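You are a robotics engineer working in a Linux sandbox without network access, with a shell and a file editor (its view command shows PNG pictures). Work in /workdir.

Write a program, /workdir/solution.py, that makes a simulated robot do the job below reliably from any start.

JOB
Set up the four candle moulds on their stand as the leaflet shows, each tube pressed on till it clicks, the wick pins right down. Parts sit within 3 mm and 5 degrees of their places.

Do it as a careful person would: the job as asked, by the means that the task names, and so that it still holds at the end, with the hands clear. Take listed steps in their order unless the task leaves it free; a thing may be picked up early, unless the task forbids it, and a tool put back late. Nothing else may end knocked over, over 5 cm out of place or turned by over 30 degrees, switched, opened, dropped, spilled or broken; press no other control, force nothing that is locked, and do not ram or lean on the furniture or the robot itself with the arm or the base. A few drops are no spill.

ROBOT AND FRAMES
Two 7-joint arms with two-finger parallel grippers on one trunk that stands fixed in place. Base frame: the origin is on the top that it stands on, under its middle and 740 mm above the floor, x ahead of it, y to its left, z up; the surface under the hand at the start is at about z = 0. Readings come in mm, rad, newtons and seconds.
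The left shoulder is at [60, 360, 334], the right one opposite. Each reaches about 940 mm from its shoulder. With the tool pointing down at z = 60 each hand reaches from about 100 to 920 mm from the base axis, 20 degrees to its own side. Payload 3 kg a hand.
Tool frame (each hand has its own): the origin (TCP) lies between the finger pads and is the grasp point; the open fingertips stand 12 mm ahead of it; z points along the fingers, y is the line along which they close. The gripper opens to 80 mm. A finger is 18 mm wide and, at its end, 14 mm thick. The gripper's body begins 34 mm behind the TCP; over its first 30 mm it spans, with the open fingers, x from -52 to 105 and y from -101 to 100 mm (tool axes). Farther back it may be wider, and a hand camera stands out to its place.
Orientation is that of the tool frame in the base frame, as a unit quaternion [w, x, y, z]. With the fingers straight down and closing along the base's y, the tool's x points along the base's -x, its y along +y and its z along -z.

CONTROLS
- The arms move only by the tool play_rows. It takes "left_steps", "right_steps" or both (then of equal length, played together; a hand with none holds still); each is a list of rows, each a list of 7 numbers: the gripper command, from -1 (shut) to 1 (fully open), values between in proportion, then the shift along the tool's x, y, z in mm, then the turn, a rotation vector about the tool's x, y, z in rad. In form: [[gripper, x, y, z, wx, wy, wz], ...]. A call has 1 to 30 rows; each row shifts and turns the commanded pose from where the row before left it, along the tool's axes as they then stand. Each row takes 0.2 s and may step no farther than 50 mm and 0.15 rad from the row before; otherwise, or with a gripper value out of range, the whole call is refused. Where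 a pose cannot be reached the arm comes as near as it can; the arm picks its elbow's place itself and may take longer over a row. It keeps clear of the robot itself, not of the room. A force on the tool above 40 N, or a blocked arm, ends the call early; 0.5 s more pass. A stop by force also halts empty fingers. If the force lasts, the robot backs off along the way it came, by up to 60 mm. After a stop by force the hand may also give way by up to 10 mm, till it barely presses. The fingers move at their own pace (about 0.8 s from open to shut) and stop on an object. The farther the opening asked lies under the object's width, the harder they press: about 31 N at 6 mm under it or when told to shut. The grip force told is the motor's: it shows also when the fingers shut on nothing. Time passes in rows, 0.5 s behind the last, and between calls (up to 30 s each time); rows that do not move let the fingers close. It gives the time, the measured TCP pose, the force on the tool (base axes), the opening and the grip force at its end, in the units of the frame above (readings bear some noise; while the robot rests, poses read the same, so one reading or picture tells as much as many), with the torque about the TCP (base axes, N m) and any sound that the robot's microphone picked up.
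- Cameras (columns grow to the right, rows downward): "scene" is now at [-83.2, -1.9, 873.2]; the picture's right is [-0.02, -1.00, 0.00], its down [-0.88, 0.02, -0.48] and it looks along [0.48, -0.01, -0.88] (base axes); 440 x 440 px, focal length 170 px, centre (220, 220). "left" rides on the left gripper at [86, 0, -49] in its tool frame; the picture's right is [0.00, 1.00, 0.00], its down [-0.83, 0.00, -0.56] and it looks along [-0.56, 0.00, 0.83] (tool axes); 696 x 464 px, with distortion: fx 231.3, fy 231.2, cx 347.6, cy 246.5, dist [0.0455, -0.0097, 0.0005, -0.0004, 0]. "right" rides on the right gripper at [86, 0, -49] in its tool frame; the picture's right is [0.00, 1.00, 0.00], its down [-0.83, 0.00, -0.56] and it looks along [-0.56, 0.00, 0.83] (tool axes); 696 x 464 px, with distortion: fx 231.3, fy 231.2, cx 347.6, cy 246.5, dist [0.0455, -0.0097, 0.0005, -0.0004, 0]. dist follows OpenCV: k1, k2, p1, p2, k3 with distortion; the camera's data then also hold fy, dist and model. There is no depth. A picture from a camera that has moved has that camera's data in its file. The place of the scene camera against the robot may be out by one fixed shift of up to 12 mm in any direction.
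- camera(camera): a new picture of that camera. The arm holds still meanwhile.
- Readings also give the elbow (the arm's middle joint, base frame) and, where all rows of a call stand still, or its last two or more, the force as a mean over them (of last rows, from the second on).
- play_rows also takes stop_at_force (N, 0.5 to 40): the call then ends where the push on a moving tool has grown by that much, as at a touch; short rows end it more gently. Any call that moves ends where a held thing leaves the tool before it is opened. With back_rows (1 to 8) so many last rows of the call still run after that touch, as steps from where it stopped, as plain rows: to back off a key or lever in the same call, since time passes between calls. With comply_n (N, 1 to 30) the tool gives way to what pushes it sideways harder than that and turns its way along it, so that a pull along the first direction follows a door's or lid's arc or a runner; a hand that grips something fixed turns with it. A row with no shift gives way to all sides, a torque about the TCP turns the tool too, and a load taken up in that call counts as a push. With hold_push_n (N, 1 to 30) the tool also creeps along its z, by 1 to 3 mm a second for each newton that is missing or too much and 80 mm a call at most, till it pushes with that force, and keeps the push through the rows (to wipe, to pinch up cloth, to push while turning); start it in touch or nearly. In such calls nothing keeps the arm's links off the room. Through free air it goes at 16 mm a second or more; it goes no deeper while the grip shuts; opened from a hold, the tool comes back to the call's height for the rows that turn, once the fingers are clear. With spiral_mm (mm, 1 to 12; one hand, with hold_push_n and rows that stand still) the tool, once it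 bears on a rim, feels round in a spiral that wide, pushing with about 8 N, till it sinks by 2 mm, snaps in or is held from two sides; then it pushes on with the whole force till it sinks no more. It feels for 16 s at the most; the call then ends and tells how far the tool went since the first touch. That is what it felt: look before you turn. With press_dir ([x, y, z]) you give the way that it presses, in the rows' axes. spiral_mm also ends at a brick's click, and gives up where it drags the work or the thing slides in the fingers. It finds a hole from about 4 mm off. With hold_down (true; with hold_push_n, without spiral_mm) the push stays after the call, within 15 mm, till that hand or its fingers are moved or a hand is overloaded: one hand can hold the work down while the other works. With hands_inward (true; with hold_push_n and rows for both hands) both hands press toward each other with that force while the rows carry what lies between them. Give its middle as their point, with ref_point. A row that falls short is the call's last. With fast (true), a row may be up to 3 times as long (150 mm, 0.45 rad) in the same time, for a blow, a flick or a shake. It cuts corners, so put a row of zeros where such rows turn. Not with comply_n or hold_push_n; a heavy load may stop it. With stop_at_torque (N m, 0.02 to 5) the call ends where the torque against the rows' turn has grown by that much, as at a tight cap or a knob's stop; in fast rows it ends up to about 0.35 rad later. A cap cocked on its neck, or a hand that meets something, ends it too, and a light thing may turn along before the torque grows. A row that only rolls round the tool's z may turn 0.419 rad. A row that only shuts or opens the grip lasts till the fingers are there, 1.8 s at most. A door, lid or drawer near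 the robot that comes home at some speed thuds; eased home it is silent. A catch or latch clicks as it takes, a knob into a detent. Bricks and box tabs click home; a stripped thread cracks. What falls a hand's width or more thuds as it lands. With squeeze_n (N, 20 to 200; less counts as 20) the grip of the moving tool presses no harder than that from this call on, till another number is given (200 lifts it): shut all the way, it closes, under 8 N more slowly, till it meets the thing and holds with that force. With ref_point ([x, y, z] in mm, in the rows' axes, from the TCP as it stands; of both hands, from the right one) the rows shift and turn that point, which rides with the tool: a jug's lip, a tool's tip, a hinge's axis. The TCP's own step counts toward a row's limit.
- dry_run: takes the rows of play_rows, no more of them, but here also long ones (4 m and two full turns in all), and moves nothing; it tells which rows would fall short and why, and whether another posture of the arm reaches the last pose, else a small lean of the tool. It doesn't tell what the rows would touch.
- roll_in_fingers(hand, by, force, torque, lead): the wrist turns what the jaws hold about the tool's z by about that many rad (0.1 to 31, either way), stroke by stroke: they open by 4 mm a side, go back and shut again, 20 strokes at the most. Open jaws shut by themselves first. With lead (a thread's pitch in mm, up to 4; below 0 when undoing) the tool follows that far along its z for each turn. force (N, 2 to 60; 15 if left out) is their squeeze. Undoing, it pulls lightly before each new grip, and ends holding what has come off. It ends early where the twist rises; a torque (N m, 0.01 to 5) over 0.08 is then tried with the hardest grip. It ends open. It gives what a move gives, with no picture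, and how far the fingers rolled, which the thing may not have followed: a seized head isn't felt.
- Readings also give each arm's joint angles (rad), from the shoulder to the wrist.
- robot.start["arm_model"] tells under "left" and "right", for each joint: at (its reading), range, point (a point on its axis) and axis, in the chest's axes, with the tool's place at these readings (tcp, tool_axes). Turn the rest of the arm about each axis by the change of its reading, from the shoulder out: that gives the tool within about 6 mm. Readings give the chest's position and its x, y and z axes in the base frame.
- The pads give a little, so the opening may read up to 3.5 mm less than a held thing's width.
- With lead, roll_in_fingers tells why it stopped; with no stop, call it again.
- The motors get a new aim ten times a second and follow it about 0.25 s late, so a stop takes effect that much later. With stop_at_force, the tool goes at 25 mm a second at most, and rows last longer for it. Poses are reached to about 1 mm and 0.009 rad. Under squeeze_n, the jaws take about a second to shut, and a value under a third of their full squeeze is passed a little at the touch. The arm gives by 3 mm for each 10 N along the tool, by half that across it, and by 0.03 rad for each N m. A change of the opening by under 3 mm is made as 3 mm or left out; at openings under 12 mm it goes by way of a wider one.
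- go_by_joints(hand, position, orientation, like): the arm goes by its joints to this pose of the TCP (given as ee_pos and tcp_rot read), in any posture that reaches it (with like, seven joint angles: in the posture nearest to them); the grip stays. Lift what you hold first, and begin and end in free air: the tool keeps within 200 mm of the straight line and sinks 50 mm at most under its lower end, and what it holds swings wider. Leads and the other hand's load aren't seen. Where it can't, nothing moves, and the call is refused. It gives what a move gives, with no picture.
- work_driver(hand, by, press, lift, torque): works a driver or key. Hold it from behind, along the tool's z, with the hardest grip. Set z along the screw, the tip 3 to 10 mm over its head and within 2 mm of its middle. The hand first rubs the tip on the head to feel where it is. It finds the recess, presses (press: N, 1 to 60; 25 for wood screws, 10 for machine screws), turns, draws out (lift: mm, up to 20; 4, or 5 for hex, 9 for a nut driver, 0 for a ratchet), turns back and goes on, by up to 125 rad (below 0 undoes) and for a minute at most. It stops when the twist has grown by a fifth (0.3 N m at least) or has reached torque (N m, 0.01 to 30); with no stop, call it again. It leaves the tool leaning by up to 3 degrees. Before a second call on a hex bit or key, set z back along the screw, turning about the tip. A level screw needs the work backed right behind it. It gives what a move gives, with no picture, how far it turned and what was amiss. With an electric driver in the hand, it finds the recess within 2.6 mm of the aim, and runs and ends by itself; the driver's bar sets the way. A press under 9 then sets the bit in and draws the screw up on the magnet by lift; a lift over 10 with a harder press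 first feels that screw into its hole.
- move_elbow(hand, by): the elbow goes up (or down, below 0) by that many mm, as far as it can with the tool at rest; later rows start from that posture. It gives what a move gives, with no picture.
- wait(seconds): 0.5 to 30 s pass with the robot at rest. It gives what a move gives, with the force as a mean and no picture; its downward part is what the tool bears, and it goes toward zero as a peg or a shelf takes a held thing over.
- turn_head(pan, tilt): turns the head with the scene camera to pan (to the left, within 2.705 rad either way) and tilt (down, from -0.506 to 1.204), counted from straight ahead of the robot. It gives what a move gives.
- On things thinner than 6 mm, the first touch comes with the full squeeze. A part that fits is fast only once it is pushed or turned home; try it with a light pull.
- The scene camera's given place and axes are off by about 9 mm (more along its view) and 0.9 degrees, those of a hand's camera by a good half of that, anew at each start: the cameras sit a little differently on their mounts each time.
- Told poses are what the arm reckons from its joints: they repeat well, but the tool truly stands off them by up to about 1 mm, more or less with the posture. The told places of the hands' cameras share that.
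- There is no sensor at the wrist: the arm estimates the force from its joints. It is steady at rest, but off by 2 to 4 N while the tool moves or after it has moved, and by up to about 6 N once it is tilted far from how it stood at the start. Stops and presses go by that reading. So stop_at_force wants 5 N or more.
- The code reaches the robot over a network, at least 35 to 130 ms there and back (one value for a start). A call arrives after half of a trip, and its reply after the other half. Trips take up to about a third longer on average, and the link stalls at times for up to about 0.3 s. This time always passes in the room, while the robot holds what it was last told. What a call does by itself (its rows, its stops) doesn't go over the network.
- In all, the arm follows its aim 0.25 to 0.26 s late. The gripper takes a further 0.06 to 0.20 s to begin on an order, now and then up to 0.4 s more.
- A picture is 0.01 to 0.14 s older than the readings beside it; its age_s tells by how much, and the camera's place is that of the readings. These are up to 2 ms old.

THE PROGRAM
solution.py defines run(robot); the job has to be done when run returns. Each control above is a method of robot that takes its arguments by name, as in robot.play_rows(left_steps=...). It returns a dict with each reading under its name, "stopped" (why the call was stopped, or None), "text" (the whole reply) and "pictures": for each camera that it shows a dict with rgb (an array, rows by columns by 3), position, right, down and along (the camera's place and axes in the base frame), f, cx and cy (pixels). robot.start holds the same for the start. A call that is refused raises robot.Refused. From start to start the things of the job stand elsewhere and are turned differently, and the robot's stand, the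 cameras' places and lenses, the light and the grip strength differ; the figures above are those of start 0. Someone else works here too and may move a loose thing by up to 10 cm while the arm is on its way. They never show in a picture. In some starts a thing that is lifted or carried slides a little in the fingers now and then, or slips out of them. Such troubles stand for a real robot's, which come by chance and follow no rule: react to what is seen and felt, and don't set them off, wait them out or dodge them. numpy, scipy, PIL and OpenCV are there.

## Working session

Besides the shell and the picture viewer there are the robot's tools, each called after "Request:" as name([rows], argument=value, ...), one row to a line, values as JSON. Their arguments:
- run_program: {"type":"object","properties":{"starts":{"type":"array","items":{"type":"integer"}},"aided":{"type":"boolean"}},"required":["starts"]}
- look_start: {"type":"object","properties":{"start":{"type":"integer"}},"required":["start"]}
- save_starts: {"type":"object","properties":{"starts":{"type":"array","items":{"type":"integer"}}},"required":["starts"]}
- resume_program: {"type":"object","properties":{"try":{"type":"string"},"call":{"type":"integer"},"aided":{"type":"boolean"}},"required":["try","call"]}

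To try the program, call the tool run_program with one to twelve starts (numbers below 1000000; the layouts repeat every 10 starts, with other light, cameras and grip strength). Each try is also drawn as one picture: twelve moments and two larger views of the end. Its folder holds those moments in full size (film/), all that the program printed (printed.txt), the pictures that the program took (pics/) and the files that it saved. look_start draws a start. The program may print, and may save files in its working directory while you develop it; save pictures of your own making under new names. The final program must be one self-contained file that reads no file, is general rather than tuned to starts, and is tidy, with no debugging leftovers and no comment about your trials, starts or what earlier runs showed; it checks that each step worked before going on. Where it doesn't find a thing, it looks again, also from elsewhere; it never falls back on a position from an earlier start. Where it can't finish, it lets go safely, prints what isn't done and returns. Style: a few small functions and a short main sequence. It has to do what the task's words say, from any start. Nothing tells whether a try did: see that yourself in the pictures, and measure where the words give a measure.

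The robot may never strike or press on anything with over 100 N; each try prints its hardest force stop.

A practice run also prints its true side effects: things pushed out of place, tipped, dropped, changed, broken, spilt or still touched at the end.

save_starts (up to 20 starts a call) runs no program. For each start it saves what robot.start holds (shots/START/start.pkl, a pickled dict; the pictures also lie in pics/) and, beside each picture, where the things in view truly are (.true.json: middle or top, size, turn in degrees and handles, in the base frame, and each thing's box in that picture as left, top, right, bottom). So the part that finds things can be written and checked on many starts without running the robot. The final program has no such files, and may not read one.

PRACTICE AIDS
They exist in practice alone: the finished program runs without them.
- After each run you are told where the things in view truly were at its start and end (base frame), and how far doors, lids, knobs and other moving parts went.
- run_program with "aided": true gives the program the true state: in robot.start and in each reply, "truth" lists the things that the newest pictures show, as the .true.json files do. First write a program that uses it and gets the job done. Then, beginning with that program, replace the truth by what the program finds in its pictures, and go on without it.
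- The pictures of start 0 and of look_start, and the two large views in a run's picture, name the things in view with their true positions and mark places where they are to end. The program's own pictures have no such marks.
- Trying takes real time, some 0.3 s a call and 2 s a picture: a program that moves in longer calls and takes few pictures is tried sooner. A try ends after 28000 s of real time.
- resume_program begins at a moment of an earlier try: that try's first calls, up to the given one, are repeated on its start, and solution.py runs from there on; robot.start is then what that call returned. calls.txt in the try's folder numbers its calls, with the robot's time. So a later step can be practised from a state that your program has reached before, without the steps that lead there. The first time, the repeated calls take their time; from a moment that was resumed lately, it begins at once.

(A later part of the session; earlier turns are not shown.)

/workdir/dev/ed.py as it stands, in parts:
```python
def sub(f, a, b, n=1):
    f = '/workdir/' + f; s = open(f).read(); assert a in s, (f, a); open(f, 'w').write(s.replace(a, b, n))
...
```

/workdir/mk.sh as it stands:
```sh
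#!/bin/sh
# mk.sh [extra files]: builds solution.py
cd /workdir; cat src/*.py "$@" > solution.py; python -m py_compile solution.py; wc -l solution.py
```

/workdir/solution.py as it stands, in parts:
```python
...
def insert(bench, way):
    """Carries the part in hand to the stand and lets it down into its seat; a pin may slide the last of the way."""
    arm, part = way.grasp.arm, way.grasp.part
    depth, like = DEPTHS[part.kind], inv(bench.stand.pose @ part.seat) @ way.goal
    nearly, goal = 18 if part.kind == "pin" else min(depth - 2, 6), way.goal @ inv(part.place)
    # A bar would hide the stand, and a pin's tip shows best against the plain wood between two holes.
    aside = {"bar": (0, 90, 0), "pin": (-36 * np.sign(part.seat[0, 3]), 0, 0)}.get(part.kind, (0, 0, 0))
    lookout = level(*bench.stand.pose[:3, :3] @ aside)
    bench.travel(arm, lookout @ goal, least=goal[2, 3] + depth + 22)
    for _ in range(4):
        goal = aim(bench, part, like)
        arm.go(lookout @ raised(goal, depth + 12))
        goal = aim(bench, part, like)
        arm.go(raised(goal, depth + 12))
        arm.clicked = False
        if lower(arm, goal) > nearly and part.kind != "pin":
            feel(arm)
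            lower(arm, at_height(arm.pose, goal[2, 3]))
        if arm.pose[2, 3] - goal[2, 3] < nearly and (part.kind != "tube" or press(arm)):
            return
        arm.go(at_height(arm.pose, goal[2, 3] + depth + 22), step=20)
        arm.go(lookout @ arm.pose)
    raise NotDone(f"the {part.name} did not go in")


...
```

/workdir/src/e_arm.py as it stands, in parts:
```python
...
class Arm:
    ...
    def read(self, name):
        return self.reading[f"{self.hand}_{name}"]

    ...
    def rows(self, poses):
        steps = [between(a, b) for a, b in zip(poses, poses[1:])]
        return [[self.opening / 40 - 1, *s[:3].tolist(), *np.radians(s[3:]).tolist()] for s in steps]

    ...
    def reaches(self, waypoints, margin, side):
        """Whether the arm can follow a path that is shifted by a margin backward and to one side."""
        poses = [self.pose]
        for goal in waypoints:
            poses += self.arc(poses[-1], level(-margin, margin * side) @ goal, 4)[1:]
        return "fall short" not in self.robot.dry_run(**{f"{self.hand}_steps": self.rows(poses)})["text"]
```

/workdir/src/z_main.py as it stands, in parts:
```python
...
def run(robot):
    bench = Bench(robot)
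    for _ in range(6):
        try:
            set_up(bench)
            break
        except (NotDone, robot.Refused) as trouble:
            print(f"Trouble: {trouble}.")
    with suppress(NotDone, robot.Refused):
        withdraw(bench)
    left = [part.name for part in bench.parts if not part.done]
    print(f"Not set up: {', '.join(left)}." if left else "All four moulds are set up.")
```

View /workdir/v/a.png

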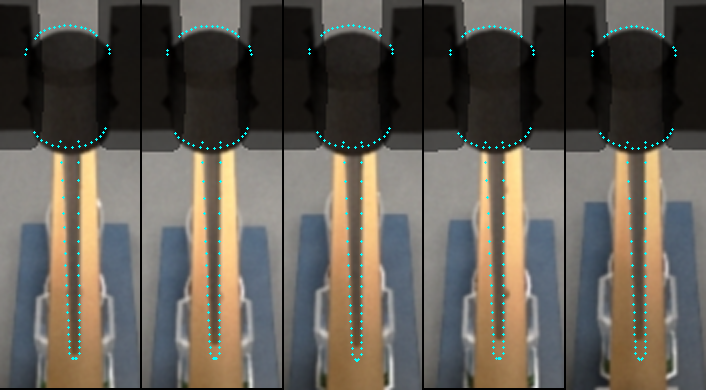

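```bash
cd /workdir; sed -n '226,300p' runs/020_start107/log.txt | grep -v "~" | cut -c1-200
```

```text
 601.1 #470   lower => -1.85
 602.2 #471   grip left 29.94 => 29.80
 603.2 #472  RAISED in carry_out NotDone("the hexagonal mould's pin did not go in")
 603.2 #472  recover 
 604.3 #473   grip left 39.80 => 39.80
 605.3 #474   grip right 39.90 => 39.90
 605.3 #474   survey 
 683.5 #534  carry_out  <hexagonal mould's pin left cost 28 lean -10 shift 0 askew -0 [454.7 278.6 139.4]@-91.3 -> [327.6 -14.2 152.5]@-93.8>
 685.3 #535   grip left 29.94 => 29.80
 692.1 #541   fit92 match hexagonal mould's pin [-0.5 -0.1 -0.7  0.   0.   0.1] agree 0.64 [454.7 279.2  -0.7]@-91.2 ([454.0, 280.0, 77.0], -78.0, 1, 6.0)
 693.6 #543   fit93 match hexagonal mould's pin [ 2.4  0.1 -1.5  0.   0.   0.7] agree 0.69 [454.7 276.8  -1.5]@-90.5 ([454.0, 280.0, 77.0], -78.0, 1, 6.0)
 698.3 #546   grip left 0 => 15.00
 704.2 #551   fit94 weigh [ 0.3 -1.5  0.8 -0.4 -0.1  0.1] [329.4  21.9 158.9]@-93.9 ([330.0, 26.0], 164.0, -81.0, 1)
 704.2 #551   fit94 seat_of wick bar [ 1.   0.   0.   0.   0.  -0.2] agree 0.61 [330.   20.7 122. ]@-93.9 ([330.0, 21.0, 129.0], -94.0, 2, 121.0)
 705.4 #553   fit95 weigh [ 0.2 -0.1  0.7  0.  -0.  -0. ] [329.8  20.4 148.6]@-93.9 ([330.0, 24.0], 154.0, -81.0, 1)
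 705.4 #553   fit95 seat_of wick bar [-0.6 -0.1  0.   0.   0.  -0.2] agree 0.54 [330.   22.3 122. ]@-94.0 ([330.0, 21.0, 129.0], -94.0, 2, 121.0)
 708.4 #555   lower => 117.70
 710.2 #558   fit96 weigh [-0.3  0.4  0.2  0.   0.1 -0. ] [330.5  21.7 157.5]@-93.9 ([331.0, 25.0], 163.0, -81.0, 1)
 710.2 #558   fit96 seat_of wick bar [-0.5  0.1  0.   0.   0.  -0.2] agree 0.59 [330.2  22.2 122. ]@-93.9 ([330.0, 21.0, 129.0], -94.0, 2, 121.0)
 711.3 #560   fit97 weigh [-0.1 -0.  -0.3 -0.1  0.   0. ] [330.2  22.4 148.1]@-93.8 ([331.0, 26.0], 153.0, -81.0, 1)
 711.3 #560   fit97 seat_of wick bar [ 1.2  0.2  0.   0.   0.  -0.2] agree 0.57 [330.1  20.5 122. ]@-94.0 ([330.0, 21.0, 129.0], -94.0, 2, 121.0)
 714.3 #562   lower => 114.91
 716.2 #565   fit98 weigh [ 1.7  0.3  0.3  0.2 -0.7 -0. ] [330.6  19.5 157.7]@-94.4 ([331.0, 24.0], 163.0, -81.0, 2)
 716.2 #565   fit98 seat_of wick bar [-0.7  0.3  0.   0.   0.  -0.2] agree 0.58 [330.4  22.3 122. ]@-93.9 ([330.0, 21.0, 129.0], -94.0, 2, 121.0)
 717.4 #567   fit99 weigh [-0.2 -0.1 -1.4 -0.   0.3  0. ] [329.6  22.5 146.6]@-93.8 ([330.0, 26.0], 152.0, -81.0, 1)
 717.4 #567   fit99 seat_of wick bar [-0.9 -0.1  0.   0.   0.  -0.2] agree 0.58 [330.   22.6 122. ]@-93.9 ([330.0, 21.0, 129.0], -94.0, 2, 121.0)
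 720.3 #569   lower => 116.40
 722.2 #572   fit100 weigh [ 0.1  0.   0.8  0.   0.  -0. ] [329.4  22.7 158.2]@-93.8 ([330.0, 26.0], 164.0, -81.0, 1)
 722.2 #572   fit100 seat_of wick bar [ 1.   0.1  0.   0.   0.  -0.2] agree 0.56 [330.1  20.7 122. ]@-94.0 ([330.0, 21.0, 129.0], -94.0, 2, 121.0)
 723.3 #574   fit101 weigh [ 0.2  0.1 -0.9  0.1 -0.2 -0. ] [330.2  20.4 147.8]@-93.7 ([330.0, 25.0], 154.0, -81.0, 1)
 723.3 #574   fit101 seat_of wick bar [-0.3 -0.   0.   0.   0.  -0.2] agree 0.58 [330.   21.9 122. ]@-93.9 ([330.0, 21.0, 129.0], -94.0, 2, 121.0)
 726.2 #576   lower => 115.59
 733.5 #583   fit102 weigh [ 1.   0.3  0.2  0.1 -0.4 -0. ] [455.4 275.1 152.1]@-90.7 ([455.0, 279.0], 158.0, -77.0, 2)
 736.4 #585   lower => 42.11
 737.4 #586   grip left 29.94 => 29.90
 738.5 #587  RAISED in carry_out NotDone("the hexagonal mould's pin did not go in")
 738.5 #587  recover 
 739.5 #588   grip left 39.90 => 39.90
 740.5 #589   grip right 49.90 => 49.90
 740.5 #589   survey 
 813.9 #647  carry_out  <hexagonal mould's pin left cost 28 lean 10 shift 0 askew -0 [454.7 277.7 139.4]@-90.7 -> [327.6 -14.2 152.5]@-93.8>
 816.0 #648   grip left 29.94 => 29.90
 822.0 #653   fit113 match hexagonal mould's pin [ 5.3 -2.3 -0.6  0.   0.  -0.3] agree 0.78 [452.3 272.4  -0.6]@-91.0 ([453.0, 277.0, 77.0], -52.0, 2, 6.0)
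 823.4 #655   fit114 match hexagonal mould's pin [ 3.2 -0.  -0.5  0.   0.   0. ] agree 0.65 [452.2 269.2  -0.5]@-90.9 ([453.0, 277.0, 77.0], -52.0, 2, 6.0)
 828.6 #660  carry_out  <hexagonal mould's pin left cost 28 lean 10 shift 0 askew -0 [452.2 269.2 139.4]@-90.9 -> [327.6 -14.2 152.5]@-93.8>
 829.9 #661   grip left 29.94 => 29.90
 834.5 #665   fit115 match hexagonal mould's pin [-3.1  0.1 -1.   0.   0.  -4.5] agree 0.72 [452.3 272.3  -1. ]@-95.4 ([453.0, 277.0, 77.0], -52.0, 2, 6.0)
 835.8 #667   fit116 match hexagonal mould's pin [ 3.1 -0.5 -0.5  0.   0.   0.1] agree 0.57 [451.5 269.3  -0.5]@-95.4 ([453.0, 277.0, 77.0], -52.0, 2, 6.0)
 840.5 #670   grip left 0 => 15.00
 846.5 #675   fit117 weigh [-5.8 -0.   2.9  0.3  2.5  0.1] [330.3  27.8 160.8]@-93.7 ([330.0, 29.0], 163.0, -50.0, 1)
 846.5 #675   fit117 seat_of wick bar [-0.5  0.4  0.   0.   0.  -0.2] agree 0.71 [330.4  22.2 122. ]@-93.9 ([330.0, 21.0, 129.0], -94.0, 2, 121.0)
 847.7 #677   fit118 weigh [-2.2  0.4  4.  -0.   0.9 -0. ] [331.2  25.5 152.5]@-93.7 ([331.0, 27.0], 151.0, -50.0, 1)
 847.7 #677   fit118 seat_of wick bar [-0.3  0.5  0.   0.   0.  -0.2] agree 0.68 [330.5  22.  122. ]@-94.0 ([330.0, 21.0, 129.0], -94.0, 2, 121.0)
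 850.4 #679   lower => 121.21
 852.3 #682   fit119 weigh [ 2.6 -0.1 -4.6  0.  -1.1  0. ] [329.9  19.8 153.4]@-94.3 ([330.0, 25.0], 156.0, -51.0, 2)
 852.3 #682   fit119 seat_of wick bar [-0.2  0.3  0.   0.   0.  -0.2] agree 0.62 [330.3  21.8 122. ]@-94.0 ([330.0, 21.0, 129.0], -94.0, 2, 121.0)
 853.4 #684   fit120 weigh [-0.6  0.   1.2 -0.   0.1 -0. ] [329.8  21.9 148.9]@-94.0 ([330.0, 26.0], 150.0, -50.0, 2)
 853.4 #684   fit120 seat_of wick bar [-0.7  0.3  0.   0.   0.  -0.2] agree 0.69 [330.4  22.3 122. ]@-94.0 ([330.0, 21.0, 129.0], -94.0, 2, 121.0)
 856.2 #686   lower => 119.65
 858.1 #689   fit121 weigh [ 2.5  0.2  0.1  0.  -1.1  0. ] [330.5  19.9 157.4]@-93.8 ([331.0, 25.0], 159.0, -50.0, 2)
 858.1 #689   fit121 seat_of wick bar [-0.2  0.6  0.   0.   0.  -0.2] agree 0.66 [330.6  21.8 122. ]@-94.0 ([330.0, 21.0, 129.0], -94.0, 2, 121.0)
 859.3 #691   fit122 weigh [-0.1 -0.5 -1.   0.   0.1  0. ] [330.1  21.7 147.8]@-93.9 ([330.0, 25.0], 150.0, -50.0, 1)
 859.3 #691   fit122 seat_of wick bar [-0.4  0.3  0.   0.   0.  -0.2] agree 0.64 [330.3  22.1 122. ]@-93.9 ([330.0, 21.0, 129.0], -94.0, 2, 121.0)
 862.2 #693   lower => 117.32
 864.1 #696   fit123 weigh [ 0.5 -0.3  3.6 -0.2 -0.2 -0. ] [329.5  22.2 161.5]@-93.9 ([330.0, 25.0], 161.0, -50.0, 2)
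 864.1 #696   fit123 seat_of wick bar [-0.6  0.4  0.   0.   0.  -0.2] agree 0.67 [330.4  22.2 122. ]@-94.0 ([330.0, 21.0, 129.0], -94.0, 2, 121.0)
 865.3 #698   fit124 weigh [ 1.2  0.3 -3.   0.  -0.6  0. ] [330.9  20.5 145.4]@-94.0 ([331.0, 25.0], 147.0, -50.0, 2)
```

```bash
cd /workdir; cat dev/ed.py; python - <<'E'
exec(open('dev/ed.py').read())
sub('src/h_moves.py','nearly, goal = 18 if','nearly, goal = 21 if')
sub('src/e_arm.py','''        return "fall short" not in self.robot.dry_run(**{f"{self.hand}_steps": self.rows(poses)})["text"]
''','''        try:
            return "fall short" not in self.robot.dry_run(**{f"{self.hand}_steps": self.rows(poses)})["text"]
        except self.robot.Refused:
            return False
''')
sub('src/z_main.py','for _ in range(6):','for _ in range(8):')
E
./mk.sh dev/trace.py
```

```text
def sub(f, a, b, n=1):
    f = '/workdir/' + f; s = open(f).read(); assert a in s, (f, a); open(f, 'w').write(s.replace(a, b, n))
def between_(f, a, b, new):
    f = '/workdir/' + f; s = open(f).read(); i = s.index(a); j = s.index(b, i + 1) if b else len(s); open(f, 'w').write(s[:i] + new + s[j:])
1299 solution.py
```

Request:
run_program(starts=[110,111,112,113,114,115,116,117,118,119], aided=true)

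```text
start 110: the program ran to its end; ended at 603 s after 517 calls; force stops 0; side effects: none; picture: runs/024_start110/film.png
truly, at the start (base frame, mm): candle mould stand middle [322.0, 34.0, 70.0], turned -88.0 degrees; round foot middle [466.0, 178.0, 13.0], turned -63.0 degrees; square foot middle [297.0, 291.0, 13.0], turned -84.0 degrees; hexagonal foot middle [345.0, 366.0, 13.0], turned -77.0 degrees; oval foot middle [412.0, 369.0, 13.0], turned -86.0 degrees; wick bar middle [203.0, 129.0, 7.0], turned -95.0 degrees; wick pin middle [564.0, 365.0, 77.0], turned -122.0 degrees; wick pin middle [543.0, 331.0, 77.0], turned -122.0 degrees; wick pin middle [522.0, 296.0, 77.0], turned -122.0 degrees; wick pin middle [501.0, 262.0, 77.0], turned -122.0 degrees; round tube middle [192.0, -282.0, 40.0], turned -105.0 degrees; square tube middle [365.0, -338.0, 40.0], turned -111.0 degrees; hexagonal tube middle [227.0, -177.0, 40.0], turned -87.0 degrees; oval tube middle [246.0, -287.0, 40.0], turned -84.0 degrees; leaflet middle [552.0, -106.0, 133.0], turned -89.0 degrees; pin block middle [531.0, 313.0, 25.0], turned -122.0 degrees
truly, at the end (base frame, mm): candle mould stand middle [322.0, 34.0, 70.0], turned -88.0 degrees; square foot middle [321.0, 70.0, 24.0], turned 92.0 degrees; hexagonal foot middle [323.0, -3.0, 24.0], turned -148.0 degrees; oval foot middle [326.0, -74.0, 24.0], turned -90.0 degrees; wick bar middle [322.0, 34.0, 129.0], turned -88.0 degrees; wick pin middle [326.0, -74.0, 83.0], turned 93.0 degrees; wick pin middle [323.0, -2.0, 83.0], turned -87.0 degrees; round tube middle [317.0, 141.0, 67.0], turned -165.0 degrees; square tube middle [321.0, 70.0, 67.0], turned 2.0 degrees; hexagonal tube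 middle [323.0, -3.0, 67.0], turned -148.0 degrees; oval tube middle [326.0, -74.0, 67.0], turned 93.0 degrees; pin block middle [531.0, 314.0, 25.0], turned -122.0 degrees; square candle middle [660.0, -510.0, 41.0], turned -70.0 degrees; hexagonal candle middle [660.0, -430.0, 41.0], turned -90.0 degrees
All four moulds are set up.

start 111: the program ran to its end; ended at 577 s after 493 calls; force stops 0; side effects: none; picture: runs/024_start111/film.png
truly, at the start (base frame, mm): candle mould stand middle [301.0, 39.0, 70.0], turned -98.0 degrees; round foot middle [363.0, 272.0, 13.0], turned -105.0 degrees; hexagonal foot middle [352.0, 385.0, 13.0], turned -109.0 degrees; wick pin middle [471.0, 410.0, 77.0], turned -87.0 degrees; wick pin middle [473.0, 370.0, 77.0], turned -88.0 degrees; wick pin middle [475.0, 330.0, 77.0], turned -87.0 degrees; wick pin middle [477.0, 290.0, 77.0], turned -87.0 degrees; round tube middle [146.0, -242.0, 40.0], turned -71.0 degrees; square tube middle [452.0, -275.0, 40.0], turned -98.0 degrees; hexagonal tube middle [276.0, -227.0, 40.0], turned -103.0 degrees; oval tube middle [365.0, -220.0, 40.0], turned -113.0 degrees; leaflet middle [588.0, 21.0, 133.0], turned -76.0 degrees; pin block middle [473.0, 349.0, 25.0], turned -87.0 degrees
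truly, at the end (base frame, mm): candle mould stand middle [301.0, 39.0, 70.0], turned -98.0 degrees; square foot middle [306.0, 75.0, 24.0], turned -98.0 degrees; hexagonal foot middle [296.0, 4.0, 24.0], turned 142.0 degrees; oval foot middle [286.0, -67.0, 24.0], turned -97.0 degrees; wick bar middle [301.0, 40.0, 129.0], turned -98.0 degrees; wick pin middle [296.0, 5.0, 84.0], turned -98.0 degrees; wick pin middle [286.0, -66.0, 84.0], turned -98.0 degrees; square tube middle [306.0, 75.0, 67.0], turned -8.0 degrees; hexagonal tube middle [296.0, 4.0, 67.0], turned -158.0 degrees; oval tube middle [286.0, -67.0, 67.0], turned -100.0 degrees; pin block middle [473.0, 349.0, 25.0], turned -87.0 degrees; square candle middle [660.0, -510.0, 41.0], turned -70.0 degrees; hexagonal candle middle [660.0, -430.0, 41.0], turned -90.0 degrees
All four moulds are set up.

start 112: the program ran to its end; ended at 826 s after 649 calls; force stops 0; side effects: none; picture: runs/024_start112/film.png
truly, at the start (base frame, mm): candle mould stand middle [307.0, 25.0, 70.0], turned -87.0 degrees; round foot middle [351.0, 264.0, 13.0], turned -104.0 degrees; hexagonal foot middle [347.0, 364.0, 13.0], turned -76.0 degrees; wick pin middle [477.0, 359.0, 77.0], turned -103.0 degrees; wick pin middle [468.0, 320.0, 77.0], turned -103.0 degrees; wick pin middle [459.0, 281.0, 77.0], turned -103.0 degrees; wick pin middle [450.0, 242.0, 77.0], turned -103.0 degrees; round tube middle [207.0, -250.0, 40.0], turned -121.0 degrees; square tube middle [368.0, -354.0, 40.0], turned -84.0 degrees; hexagonal tube middle [296.0, -221.0, 40.0], turned -96.0 degrees; leaflet middle [584.0, -72.0, 133.0], turned -76.0 degrees; pin block middle [463.0, 300.0, 25.0], turned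 -103.0 degrees
truly, at the end (base frame, mm): candle mould stand middle [307.0, 25.0, 70.0], turned -87.0 degrees; hexagonal foot middle [310.0, -11.0, 24.0], turned -147.0 degrees; oval foot middle [313.0, -83.0, 24.0], turned -86.0 degrees; wick bar middle [308.0, 25.0, 129.0], turned -87.0 degrees; wick pin middle [313.0, -83.0, 83.0], turned -87.0 degrees; wick pin middle [310.0, -11.0, 83.0], turned -87.0 degrees; hexagonal tube middle [310.0, -11.0, 67.0], turned -26.0 degrees; oval tube middle [313.0, -83.0, 67.0], turned 93.0 degrees; pin block middle [462.0, 300.0, 25.0], turned -103.0 degrees; square candle middle [660.0, -510.0, 41.0], turned -70.0 degrees; hexagonal candle middle [660.0, -430.0, 41.0], turned -90.0 degrees
Trouble: a part slipped out of the right hand.
Trouble: the round tube was not seen.
All four moulds are set up.

start 113: the program ran to its end; ended at 714 s after 568 calls; force stops 0; side effects: none; picture: runs/024_start113/film.png
truly, at the start (base frame, mm): candle mould stand middle [295.0, 4.0, 70.0], turned -84.0 degrees; round foot middle [367.0, 261.0, 13.0], turned -105.0 degrees; hexagonal foot middle [368.0, 382.0, 13.0], turned -125.0 degrees; wick bar middle [168.0, -20.0, 7.0], turned -80.0 degrees; wick pin middle [461.0, 369.0, 77.0], turned -55.0 degrees; wick pin middle [483.0, 336.0, 77.0], turned -55.0 degrees; wick pin middle [506.0, 303.0, 77.0], turned -55.0 degrees; wick pin middle [529.0, 270.0, 77.0], turned -55.0 degrees; square tube middle [348.0, -346.0, 40.0], turned -98.0 degrees; oval tube middle [378.0, -249.0, 40.0], turned -95.0 degrees; leaflet middle [578.0, -11.0, 133.0], turned -108.0 degrees; pin block middle [495.0, 318.0, 25.0], turned -55.0 degrees
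truly, at the end (base frame, mm): candle mould stand middle [295.0, 4.0, 70.0], turned -84.0 degrees; square foot middle [292.0, 40.0, 24.0], turned -174.0 degrees; hexagonal foot middle [298.0, -31.0, 24.0], turned 156.0 degrees; oval foot middle [305.0, -102.0, 24.0], turned -84.0 degrees; wick bar middle [294.0, 4.0, 129.0], turned -84.0 degrees; wick pin middle [298.0, -31.0, 83.0], turned -84.0 degrees; wick pin middle [305.0, -103.0, 84.0], turned -85.0 degrees; round tube middle [285.0, 112.0, 67.0], turned -157.0 degrees; square tube middle [292.0, 40.0, 67.0], turned 6.0 degrees; hexagonal tube middle [298.0, -31.0, 67.0], turned -144.0 degrees; oval tube middle [305.0, -102.0, 67.0], turned -85.0 degrees; pin block middle [494.0, 318.0, 25.0], turned -55.0 degrees; square candle middle [660.0, -510.0, 41.0], turned -70.0 degrees; hexagonal candle middle [660.0, -430.0, 41.0], turned -90.0 degrees
All four moulds are set up.

start 114: the program ran to its end; ended at 1195 s after 998 calls; force stops 0; side effects: none; picture: runs/024_start114/film.png
truly, at the start (base frame, mm): candle mould stand middle [292.0, 49.0, 70.0], turned -92.0 degrees; round foot middle [376.0, 285.0, 13.0], turned -74.0 degrees; square foot middle [152.0, 247.0, 13.0], turned -124.0 degrees; hexagonal foot middle [423.0, 365.0, 13.0], turned -100.0 degrees; oval foot middle [190.0, 341.0, 13.0], turned -83.0 degrees; wick bar middle [186.0, 11.0, 7.0], turned -86.0 degrees; wick pin middle [530.0, 406.0, 77.0], turned -100.0 degrees; wick pin middle [523.0, 367.0, 77.0], turned -100.0 degrees; wick pin middle [516.0, 327.0, 77.0], turned -100.0 degrees; wick pin middle [509.0, 288.0, 77.0], turned -100.0 degrees; round tube middle [170.0, -292.0, 40.0], turned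 -113.0 degrees; square tube middle [438.0, -239.0, 40.0], turned -126.0 degrees; hexagonal tube middle [259.0, -184.0, 40.0], turned -79.0 degrees; oval tube middle [443.0, -153.0, 40.0], turned -126.0 degrees; hexagonal candle middle [660.0, -380.0, 41.0], turned -90.0 degrees; square candle middle [660.0, -460.0, 41.0], turned -70.0 degrees
truly, at the end (base frame, mm): candle mould stand middle [292.0, 49.0, 70.0], turned -92.0 degrees; round foot middle [294.0, 157.0, 24.0], turned -37.0 degrees; square foot middle [292.0, 86.0, 24.0], turned -92.0 degrees; hexagonal foot middle [291.0, 12.0, 24.0], turned -152.0 degrees; oval foot middle [288.0, -59.0, 24.0], turned -91.0 degrees; wick bar middle [291.0, 48.0, 129.0], turned 88.0 degrees; wick pin middle [287.0, -59.0, 84.0], turned -92.0 degrees; wick pin middle [290.0, 12.0, 84.0], turned -92.0 degrees; wick pin middle [292.0, 84.0, 84.0], turned -92.0 degrees; wick pin middle [294.0, 157.0, 84.0], turned -92.0 degrees; round tube middle [294.0, 157.0, 67.0], turned -173.0 degrees; square tube middle [292.0, 86.0, 67.0], turned -92.0 degrees; hexagonal tube middle [291.0, 12.0, 67.0], turned -91.0 degrees; oval tube middle [288.0, -59.0, 67.0], turned -91.0 degrees; pin block middle [518.0, 346.0, 25.0], turned -100.0 degrees; square candle middle [660.0, -460.0, 41.0], turned -70.0 degrees
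Trouble: there is no way to move the round mould's pin.
Trouble: there is no way to move the round mould's pin.
Trouble: there is no way to move the round mould's pin.
Trouble: there is no way to move the round mould's pin.
Trouble: there is no way to move the round mould's pin.
Trouble: there is no way to move the round mould's pin.
Trouble: there is no way to move the round mould's pin.
Trouble: there is no way to move the round mould's pin.
Not set up: round mould's pin.

start 115: the program ran to its end; ended at 584 s after 479 calls; force stops 0; side effects: none; picture: runs/024_start115/film.png
truly, at the start (base frame, mm): candle mould stand middle [265.0, 39.0, 70.0], turned -94.0 degrees; round foot middle [311.0, 288.0, 13.0], turned -92.0 degrees; square foot middle [222.0, 287.0, 13.0], turned -72.0 degrees; hexagonal foot middle [314.0, 397.0, 13.0], turned -74.0 degrees; wick bar middle [141.0, 56.0, 7.0], turned -97.0 degrees; wick pin middle [451.0, 377.0, 77.0], turned -104.0 degrees; wick pin middle [442.0, 339.0, 77.0], turned -104.0 degrees; wick pin middle [432.0, 300.0, 77.0], turned -104.0 degrees; wick pin middle [423.0, 261.0, 77.0], turned -104.0 degrees; round tube middle [296.0, -308.0, 40.0], turned -107.0 degrees; square tube middle [409.0, -276.0, 40.0], turned -85.0 degrees; hexagonal tube middle [185.0, -210.0, 40.0], turned -123.0 degrees; oval tube middle [335.0, -206.0, 40.0], turned -84.0 degrees; leaflet middle [575.0, -87.0, 133.0], turned -90.0 degrees; pin block middle [436.0, 318.0, 25.0], turned -104.0 degrees
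truly, at the end (base frame, mm): candle mould stand middle [265.0, 39.0, 70.0], turned -94.0 degrees; round foot middle [311.0, 288.0, 13.0], turned -92.0 degrees; square foot middle [222.0, 287.0, 13.0], turned -72.0 degrees; hexagonal foot middle [314.0, 397.0, 13.0], turned -74.0 degrees; oval foot middle [214.0, 405.0, 13.0], turned -118.0 degrees; wick bar middle [141.0, 56.0, 7.0], turned -97.0 degrees; wick pin middle [442.0, 339.0, 77.0], turned -104.0 degrees; wick pin middle [432.0, 300.0, 77.0], turned -104.0 degrees; wick pin middle [423.0, 261.0, 77.0], turned -104.0 degrees; round tube middle [296.0, -308.0, 40.0], turned -107.0 degrees; square tube middle [409.0, -276.0, 40.0], turned -85.0 degrees; hexagonal tube middle [185.0, -210.0, 40.0], turned -123.0 degrees; oval tube middle [335.0, -206.0, 40.0], turned -84.0 degrees; pin block middle [436.0, 318.0, 25.0], turned -104.0 degrees; square candle middle [610.0, -510.0, 41.0], turned -70.0 degrees; hexagonal candle middle [610.0, -430.0, 41.0], turned -90.0 degrees
Trouble: the stand was not seen clearly.
Trouble: the stand was not seen clearly.
Trouble: the stand was not seen clearly.
Trouble: the stand was not seen clearly.
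Trouble: the stand was not seen clearly.
Trouble: the stand was not seen clearly.
Trouble: the stand was not seen clearly.
Trouble: the stand was not seen clearly.
Not set up: wick bar, round foot, square foot, hexagonal foot, oval foot, round tube, square tube, hexagonal tube, oval tube, round mould's pin, square mould's pin, hexagonal mould's pin, oval mould's pin.

start 116: the program ran to its end; ended at 352 s after 312 calls; force stops 0; side effects: none; picture: runs/024_start116/film.png
truly, at the start (base frame, mm): candle mould stand middle [257.0, 0.0, 70.0], turned -99.0 degrees; round foot middle [301.0, 253.0, 13.0], turned -77.0 degrees; square foot middle [223.0, 276.0, 13.0], turned -112.0 degrees; hexagonal foot middle [318.0, 345.0, 13.0], turned -85.0 degrees; oval foot middle [145.0, 243.0, 13.0], turned -59.0 degrees; wick bar middle [133.0, -51.0, 7.0], turned -94.0 degrees; wick pin middle [405.0, 385.0, 77.0], turned -65.0 degrees; wick pin middle [422.0, 349.0, 77.0], turned -65.0 degrees; wick pin middle [439.0, 313.0, 77.0], turned -65.0 degrees; wick pin middle [456.0, 277.0, 77.0], turned -65.0 degrees; round tube middle [186.0, -297.0, 40.0], turned -102.0 degrees; square tube middle [419.0, -338.0, 40.0], turned -119.0 degrees; hexagonal tube middle [233.0, -252.0, 40.0], turned -81.0 degrees; oval tube middle [406.0, -217.0, 40.0], turned -109.0 degrees; leaflet middle [575.0, -122.0, 133.0], turned -90.0 degrees; pin block middle [430.0, 330.0, 25.0], turned -65.0 degrees
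truly, at the end (base frame, mm): candle mould stand middle [257.0, 0.0, 70.0], turned -99.0 degrees; round foot middle [272.0, 107.0, 24.0], turned -64.0 degrees; square foot middle [262.0, 35.0, 24.0], turned 172.0 degrees; hexagonal foot middle [251.0, -36.0, 24.0], turned -99.0 degrees; oval foot middle [240.0, -107.0, 24.0], turned 81.0 degrees; wick bar middle [402.0, 85.0, 7.0], turned -90.0 degrees; wick pin middle [422.0, 349.0, 77.0], turned -65.0 degrees; wick pin middle [439.0, 313.0, 77.0], turned -65.0 degrees; round tube middle [186.0, -297.0, 40.0], turned -102.0 degrees; square tube middle [419.0, -338.0, 40.0], turned -119.0 degrees; hexagonal tube middle [233.0, -252.0, 40.0], turned -81.0 degrees; oval tube middle [406.0, -217.0, 40.0], turned -109.0 degrees; square candle middle [610.0, -510.0, 41.0], turned -70.0 degrees; hexagonal candle middle [610.0, -430.0, 41.0], turned -90.0 degrees
Trouble: the round tube was not seen.
Trouble: the left hand did not get where it should.
Trouble: the left hand did not get where it should.
Trouble: the left hand did not get where it should.
Trouble: the left hand did not get where it should.
Trouble: the left hand did not get where it should.
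Trouble: the left hand did not get where it should.
Trouble: the left hand did not get where it should.
Not set up: wick bar, round tube, square tube, hexagonal tube, oval tube, round mould's pin, square mould's pin, hexagonal mould's pin, oval mould's pin.

start 117: the program ran to its end; ended at 628 s after 498 calls; force stops 0; side effects: none; picture: runs/024_start117/film.png
truly, at the start (base frame, mm): candle mould stand middle [331.0, 21.0, 70.0], turned -94.0 degrees; round foot middle [373.0, 267.0, 13.0], turned -81.0 degrees; square foot middle [299.0, 264.0, 13.0], turned -57.0 degrees; hexagonal foot middle [370.0, 354.0, 13.0], turned -75.0 degrees; oval foot middle [252.0, 395.0, 13.0], turned -96.0 degrees; wick bar middle [213.0, 127.0, 7.0], turned -88.0 degrees; wick pin middle [455.0, 319.0, 77.0], turned -91.0 degrees; wick pin middle [455.0, 279.0, 77.0], turned -91.0 degrees; wick pin middle [454.0, 239.0, 77.0], turned -91.0 degrees; wick pin middle [453.0, 199.0, 77.0], turned -91.0 degrees; round tube middle [226.0, -329.0, 40.0], turned -97.0 degrees; square tube middle [349.0, -300.0, 40.0], turned -96.0 degrees; hexagonal tube middle [202.0, -243.0, 40.0], turned -116.0 degrees; oval tube middle [329.0, -208.0, 40.0], turned -96.0 degrees; leaflet middle [563.0, -93.0, 133.0], turned -106.0 degrees; pin block middle [453.0, 258.0, 25.0], turned -91.0 degrees
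truly, at the end (base frame, mm): candle mould stand middle [331.0, 21.0, 70.0], turned -94.0 degrees; square foot middle [334.0, 56.0, 24.0], turned -94.0 degrees; hexagonal foot middle [329.0, -15.0, 24.0], turned -154.0 degrees; oval foot middle [325.0, -87.0, 24.0], turned -94.0 degrees; wick bar middle [332.0, 22.0, 129.0], turned -94.0 degrees; wick pin middle [325.0, -86.0, 84.0], turned -94.0 degrees; wick pin middle [329.0, -14.0, 84.0], turned -94.0 degrees; round tube middle [339.0, 128.0, 67.0], turned -128.0 degrees; square tube middle [334.0, 56.0, 67.0], turned -4.0 degrees; hexagonal tube middle [329.0, -15.0, 67.0], turned -94.0 degrees; oval tube middle [325.0, -87.0, 67.0], turned -94.0 degrees; pin block middle [453.0, 258.0, 25.0], turned -91.0 degrees; square candle middle [660.0, -510.0, 41.0], turned -70.0 degrees; hexagonal candle middle [660.0, -430.0, 41.0], turned -90.0 degrees
All four moulds are set up.

start 118: the program ran to its end; ended at 580 s after 455 calls; force stops 0; side effects: none; picture: runs/024_start118/film.png
truly, at the start (base frame, mm): candle mould stand middle [294.0, 51.0, 70.0], turned -92.0 degrees; round foot middle [363.0, 297.0, 13.0], turned -97.0 degrees; square foot middle [283.0, 329.0, 13.0], turned -59.0 degrees; hexagonal foot middle [371.0, 418.0, 13.0], turned -85.0 degrees; oval foot middle [197.0, 369.0, 13.0], turned -102.0 degrees; wick bar middle [170.0, 40.0, 7.0], turned -77.0 degrees; wick pin middle [447.0, 410.0, 77.0], turned -55.0 degrees; wick pin middle [470.0, 378.0, 77.0], turned -55.0 degrees; wick pin middle [493.0, 345.0, 77.0], turned -55.0 degrees; wick pin middle [516.0, 312.0, 77.0], turned -55.0 degrees; round tube middle [236.0, -306.0, 40.0], turned -123.0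 degrees; square tube middle [348.0, -299.0, 40.0], turned -69.0 degrees; hexagonal tube middle [196.0, -189.0, 40.0], turned -74.0 degrees; oval tube middle [305.0, -175.0, 40.0], turned -87.0 degrees; leaflet middle [573.0, -22.0, 133.0], turned -108.0 degrees; pin block middle [481.0, 360.0, 25.0], turned -55.0 degrees
truly, at the end (base frame, mm): candle mould stand middle [294.0, 51.0, 70.0], turned -92.0 degrees; square foot middle [295.0, 87.0, 24.0], turned -92.0 degrees; hexagonal foot middle [292.0, 15.0, 24.0], turned -152.0 degrees; oval foot middle [290.0, -57.0, 24.0], turned -92.0 degrees; wick bar middle [293.0, 51.0, 129.0], turned -92.0 degrees; wick pin middle [292.0, 16.0, 83.0], turned -92.0 degrees; wick pin middle [290.0, -57.0, 83.0], turned -92.0 degrees; round tube middle [297.0, 159.0, 67.0], turned -168.0 degrees; square tube middle [295.0, 87.0, 67.0], turned -2.0 degrees; hexagonal tube middle [292.0, 15.0, 67.0], turned 28.0 degrees; oval tube middle [290.0, -57.0, 67.0], turned 88.0 degrees; pin block middle [481.0, 360.0, 25.0], turned -55.0 degrees; square candle middle [660.0, -460.0, 41.0], turned -70.0 degrees
All four moulds are set up.

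start 119: the program ran to its end; ended at 556 s after 482 calls; force stops 0; side effects: none; picture: runs/024_start119/film.png
truly, at the start (base frame, mm): candle mould stand middle [324.0, 18.0, 70.0], turned -80.0 degrees; round foot middle [467.0, 173.0, 13.0], turned -76.0 degrees; square foot middle [175.0, 228.0, 13.0], turned -66.0 degrees; hexagonal foot middle [382.0, 301.0, 13.0], turned -91.0 degrees; oval foot middle [287.0, 252.0, 13.0], turned -104.0 degrees; wick bar middle [158.0, -22.0, 7.0], turned -99.0 degrees; wick pin middle [518.0, 364.0, 77.0], turned -95.0 degrees; wick pin middle [515.0, 324.0, 77.0], turned -95.0 degrees; wick pin middle [511.0, 284.0, 77.0], turned -95.0 degrees; wick pin middle [507.0, 244.0, 77.0], turned -95.0 degrees; round tube middle [238.0, -352.0, 40.0], turned -106.0 degrees; square tube middle [350.0, -314.0, 40.0], turned -54.0 degrees; hexagonal tube middle [249.0, -223.0, 40.0], turned -64.0 degrees; oval tube middle [416.0, -216.0, 40.0], turned -79.0 degrees; leaflet middle [576.0, -138.0, 133.0], turned -95.0 degrees; pin block middle [512.0, 303.0, 25.0], turned -95.0 degrees
truly, at the end (base frame, mm): candle mould stand middle [324.0, 18.0, 70.0], turned -80.0 degrees; round foot middle [305.0, 125.0, 24.0], turned -105.0 degrees; square foot middle [317.0, 53.0, 24.0], turned -80.0 degrees; hexagonal foot middle [330.0, -17.0, 24.0], turned -140.0 degrees; oval foot middle [343.0, -90.0, 24.0], turned -80.0 degrees; wick bar middle [323.0, 17.0, 129.0], turned -80.0 degrees; wick pin middle [343.0, -89.0, 83.0], turned -80.0 degrees; wick pin middle [330.0, -17.0, 83.0], turned -80.0 degrees; round tube middle [305.0, 125.0, 67.0], turned 179.0 degrees; square tube middle [317.0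, 53.0, 67.0], turned 100.0 degrees; hexagonal tube middle [330.0, -17.0, 67.0], turned -20.0 degrees; oval tube middle [343.0, -90.0, 67.0], turned -81.0 degrees; pin block middle [512.0, 303.0, 25.0], turned -95.0 degrees; square candle middle [660.0, -510.0, 41.0], turned -70.0 degrees; hexagonal candle middle [660.0, -430.0, 41.0], turned -90.0 degrees
All four moulds are set up.
```

```bash
cd /workdir; python dev/sum.py '024_*'; grep -n "seated\|RAISED\|lower" runs/024_start114/log.txt | tail -22 | cut -c1-200; grep -n -B6 -A6 "RAISED" runs/024_start116/log.txt | head -50 | cut -c1-260
```

```text
start110  roufL squfR hexfL ovafL routL squtR hextL ovatL> ovatL> ovatL wicbL roupL!120 squpL hexpL ovapL | minag 0.54 worst 1.5 bar cpu 80.7 elb 428.0
start111  roufL squfR hexfL ovafL> ovafL routR squtR hextL ovatR wicbR@ roupL squpL hexpL ovapL | minag 0.48 worst 2.2 cpu 47.2 elb 492.9
start112  roufR squfRSLIP# squfR hexfL ovafR> ovafL routL# routL squtR hextL ovatR wicbR roupR squpL hexpL ovapL | minag 0.50 worst 1.1 bar cpu 56.2 elb 448.1
start113  roufR squfR> squfRm squfRm squfR@@@ hexfL ovafR> ovafL wicbR> routL squtR hextL ovatR wicbL roupL squpL hexpL ovapL | minag 0.57 worst 1.9 bar cpu 74.6 elb 451.1
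start114  roufR@ squfR hexfL@ ovafR> ovafL wicbL> routL squtR hextL ovatR@ wicbR wicbR roupL!S squpL hexpL ovapL!119 | minag 0.50 worst 1.8 cpu 97.9 elb 462.1
start115 ######## | minag 0.00 worst 475.7 round foot z0.0 t0 round tube z0.0 t0 round pin [] square foot z0.0 t0 square tube z0.0 t0 square pin [] hexagonal foot z0.0 t0 hexagonal tube z0.0 t0 hexagonal pin [] oval foot z0.0 t0 oval tube z0.0 t0 oval pin [] bar cpu 11.8 elb 463.1
start116  roufR squfR hexfR ovafR> ovafR wicbL> routL######### | minag 0.72 worst 413.1 round tube z0.0 t0 round pin [] square tube z0.0 t0 square pin [] hexagonal tube z0.0 t0 hexagonal pin [] oval tube z0.0 t0 oval pin [] bar cpu 63.8 elb 431.9
start117  roufR squfR> squfR@@ hexfL ovafL> ovafL routL squtR hextL ovatL wicbR roupR squpL hexpL ovapL | minag 0.60 worst 1.6 cpu 46.2 elb 433.9
start118  roufR squfR hexfL ovafL> ovafL routL squtL hextL ovatL wicbL roupL squpL hexpL ovapL | minag 0.65 worst 0.8 bar cpu 101. elb 456.1
start119  roufR squfR hexfL ovafR> ovafL routL squtL hextL ovatR wicbR roupL squpL hexpL!119 ovapL | minag 0.47 worst 1.7 cpu 48.6 elb 450.9
105: 336.1 #259    lower => -6.56
119: 388.0 #327    lower => -0.02
133: 421.3 #355    lower => 1.60
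148: 464.5 #392    lower => 2.20
163: 499.3 #426    lower => 12.35
166: 511.8 #428    lower => 0.85
184: 544.8 #462    lower => -1.18
187: 546.7 #465     fit57 seated wick bar [-0.3 -0.1 -1.5  0.2  0.5  0. ] agree 0.92 [291.3  46.8 120.2]@-91.6 ([291.0, 49.0, 129.0], 88.0, 2, 121.0)
188: 546.7 #465    seated => True
200: 580.3 #491    lower => 0.09
203: 582.4 #494     fit62 seated round mould's pin [-0.4 -0.2 -4.6  0.   0.  -0. ] agree 0.50 [293.3 154.4   8.4]@-91.8 ([294.0, 157.0, 83.0], -92.0, 1, 13.0)
204: 582.4 #494    seated => False
216: 607.2 #515    lower => 6.05
219: 609.2 #518     fit67 seated square mould's pin [ 0.2 -0.   1.8  0.   0.   0. ] agree 0.92 [291.9  84.3  14.8]@-91.8 ([292.0, 84.0, 84.0], -92.0, 0, 13.0)
220: 609.2 #518    seated => True
232: 636.2 #541    lower => -0.24
235: 638.1 #544     fit72 seated hexagonal mould's pin [ 0.1 -0.2  1.   0.   0.   0. ] agree 0.97 [289.8  12.5  14. ]@-91.8 ([290.0, 12.0, 84.0], -92.0, 0, 13.0)
236: 638.1 #544    seated => True
248: 662.9 #567    lower => 119.63
254: 673.9 #574    lower => -0.43
257: 675.8 #577     fit79 seated oval mould's pin [-0.2 -0.6 -0.   0.   0.   0. ] agree 0.94 [286.8 -59.6  13. ]@-91.8 ([287.0, -59.0, 84.0], -92.0, 0, 13.0)
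258: 675.8 #577    seated => True
98- 283.0 #220     ~ [400.8, 224.4, 15.5] [-2.5, -1.7, 1.0] 25.7 stopped in row 5 (left hand): touch
99- 283.0 #220    lower => -3.42
100- 284.1 #221    grip left 40.00 => 39.80
101- 291.2 #257  DRY 28 {'l8O': 28}
102- 291.2 #257  carry_out  <round tube left cost 65 lean 45 shift 0 askew -0 [ 185.2 -296.6   73.8]@-167.8 -> [271.1 107.9 101.1]@126.6>
103- 305.8 #258   grip left 62.22 => 61.60
104: 314.2 #264  RAISED in carry_out NotDone('the round tube was not seen')
105- 314.2 #264  withdraw 
106- 315.3 #265   grip left 75.60 => 75.70
107- 317.0 #267   grip right 68.20 => 68.20
108- 319.5 #270   GO FAILED left [ 137.1 -184.2  319.9]@-167.9 [  9.7  70.2 -10.6  -0.2  -0.2   0.1] [0.834, 0.325, 0.403, 1.789, 0.689, 1.264, -1.991] [-2.4, 0.5, 1.5] ['left hand out of reach, approached as far as the arm can: row 2 (row 2: the arm would mee
109: 319.5 #270  RAISED in withdraw NotDone('the left hand did not get where it should')
110- 319.5 #270  withdraw 
111- 320.5 #271   grip left 89.70 => 80.00
112- 322.2 #273   grip right 82.20 => 80.00
113- 324.6 #276   GO FAILED left [ 137.3 -184.3  320.1]@-168.0 [10.2 68.4 -9.9 -0.   0.  -0. ] [0.833, 0.319, 0.405, 1.796, 0.691, 1.262, -1.995] [-2.5, -0.2, 1.2] ['left hand out of reach, approached as far as the arm can: row 1 (row 1: the arm would meet the
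114: 324.6 #276  RAISED in withdraw NotDone('the left hand did not get where it should')
115- 324.6 #276  withdraw 
116- 325.3 #277   grip left 94.00 => 80.00
117- 326.9 #279   grip right 94.00 => 80.00
118- 329.2 #282   GO FAILED left [ 137.4 -184.2  320.9]@-168.0 [ 9.7 68.4 -9.9 -0.   0.  -0. ] [0.833, 0.319, 0.405, 1.794, 0.691, 1.264, -1.993] [-2.6, 0.2, 0.8] ['left hand out of reach, approached as far as the arm can: row 1 (row 1: the arm would meet the 
119: 329.2 #282  RAISED in withdraw NotDone('the left hand did not get where it should')
120- 329.2 #282  withdraw 
121- 330.0 #283   grip left 94.00 => 80.00
122- 331.5 #285   grip right 94.00 => 80.00
123- 333.8 #288   GO FAILED left [ 137.4 -184.2  320.8]@-168.0 [  9.7  68.4 -10.   -0.    0.   -0. ] [0.833, 0.319, 0.405, 1.794, 0.691, 1.264, -1.993] [-2.7, 0.1, 0.5] ['left hand out of reach, approached as far as the arm can: row 1 (row 1: the arm would mee
124: 333.8 #288  RAISED in withdraw NotDone('the left hand did not get where it should')
125- 333.8 #288  withdraw 
126- 334.6 #289   grip left 94.00 => 80.00
127- 336.1 #291   grip right 94.00 => 80.00
128- 338.5 #294   GO FAILED left [ 137.4 -184.2  320.8]@-168.0 [  9.7  68.4 -10.   -0.    0.   -0. ] [0.833, 0.319, 0.405, 1.794, 0.691, 1.264, -1.993] [-2.6, 0.4, 0.6] ['left hand out of reach, approached as far as the arm can: row 1 (row 1: the arm would mee
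129: 338.5 #294  RAISED in withdraw NotDone('the left hand did not get where it should')
130- 338.5 #294  withdraw 
131- 339.3 #295   grip left 94.00 => 80.00
132- 340.9 #297   grip right 94.00 => 80.00
133- 343.2 #300   GO FAILED left [ 137.4 -184.2  320.8]@-168.0 [  9.7  68.4 -10.   -0.    0.   -0. ] [0.833, 0.319, 0.405, 1.794, 0.691, 1.264, -1.993] [-2.6, 0.4, 0.5] ['left hand out of reach, approached as far as the arm can: row 1 (row 1: the arm would mee
134: 343.2 #300  RAISED in withdraw NotDone('the left hand did not get where it should')
135- 343.2 #300  withdraw 
136- 344.0 #301   grip left 94.00 => 80.00
137- 345.5 #303   grip right 94.00 => 80.00
138- 347.8 #306   GO FAILED left [ 137.4 -184.2  320.8]@-168.0 [  9.7  68.4 -10.   -0.    0.   -0. ] [0.833, 0.319, 0.405, 1.794, 0.691, 1.264, -1.993] [-2.7, 0.2, 0.6] ['left hand out of reach, approached as far as the arm can: row 1 (row 1: the arm would mee
139: 347.8 #306  RAISED in withdraw NotDone('the left hand did not get where it should')
140- 347.8 #306  withdraw 
141- 348.6 #307   grip left 94.00 => 80.00
142- 350.1 #309   grip right 94.00 => 80.00
143- 352.4 #312   GO FAILED left [ 137.4 -184.2  320.8]@-168.0 [  9.7  68.4 -10.   -0.    0.   -0. ] [0.833, 0.319, 0.405, 1.794, 0.691, 1.264, -1.993] [-2.6, 0.2, 0.5] ['left hand out of reach, approached as far as the arm can: row 1 (row 1: the arm would mee
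144: 352.4 #312  RAISED in withdraw NotDone('the left hand did not get where it should')
145- 352.4 #312  END 63.848159722 elbow y 431.9
```

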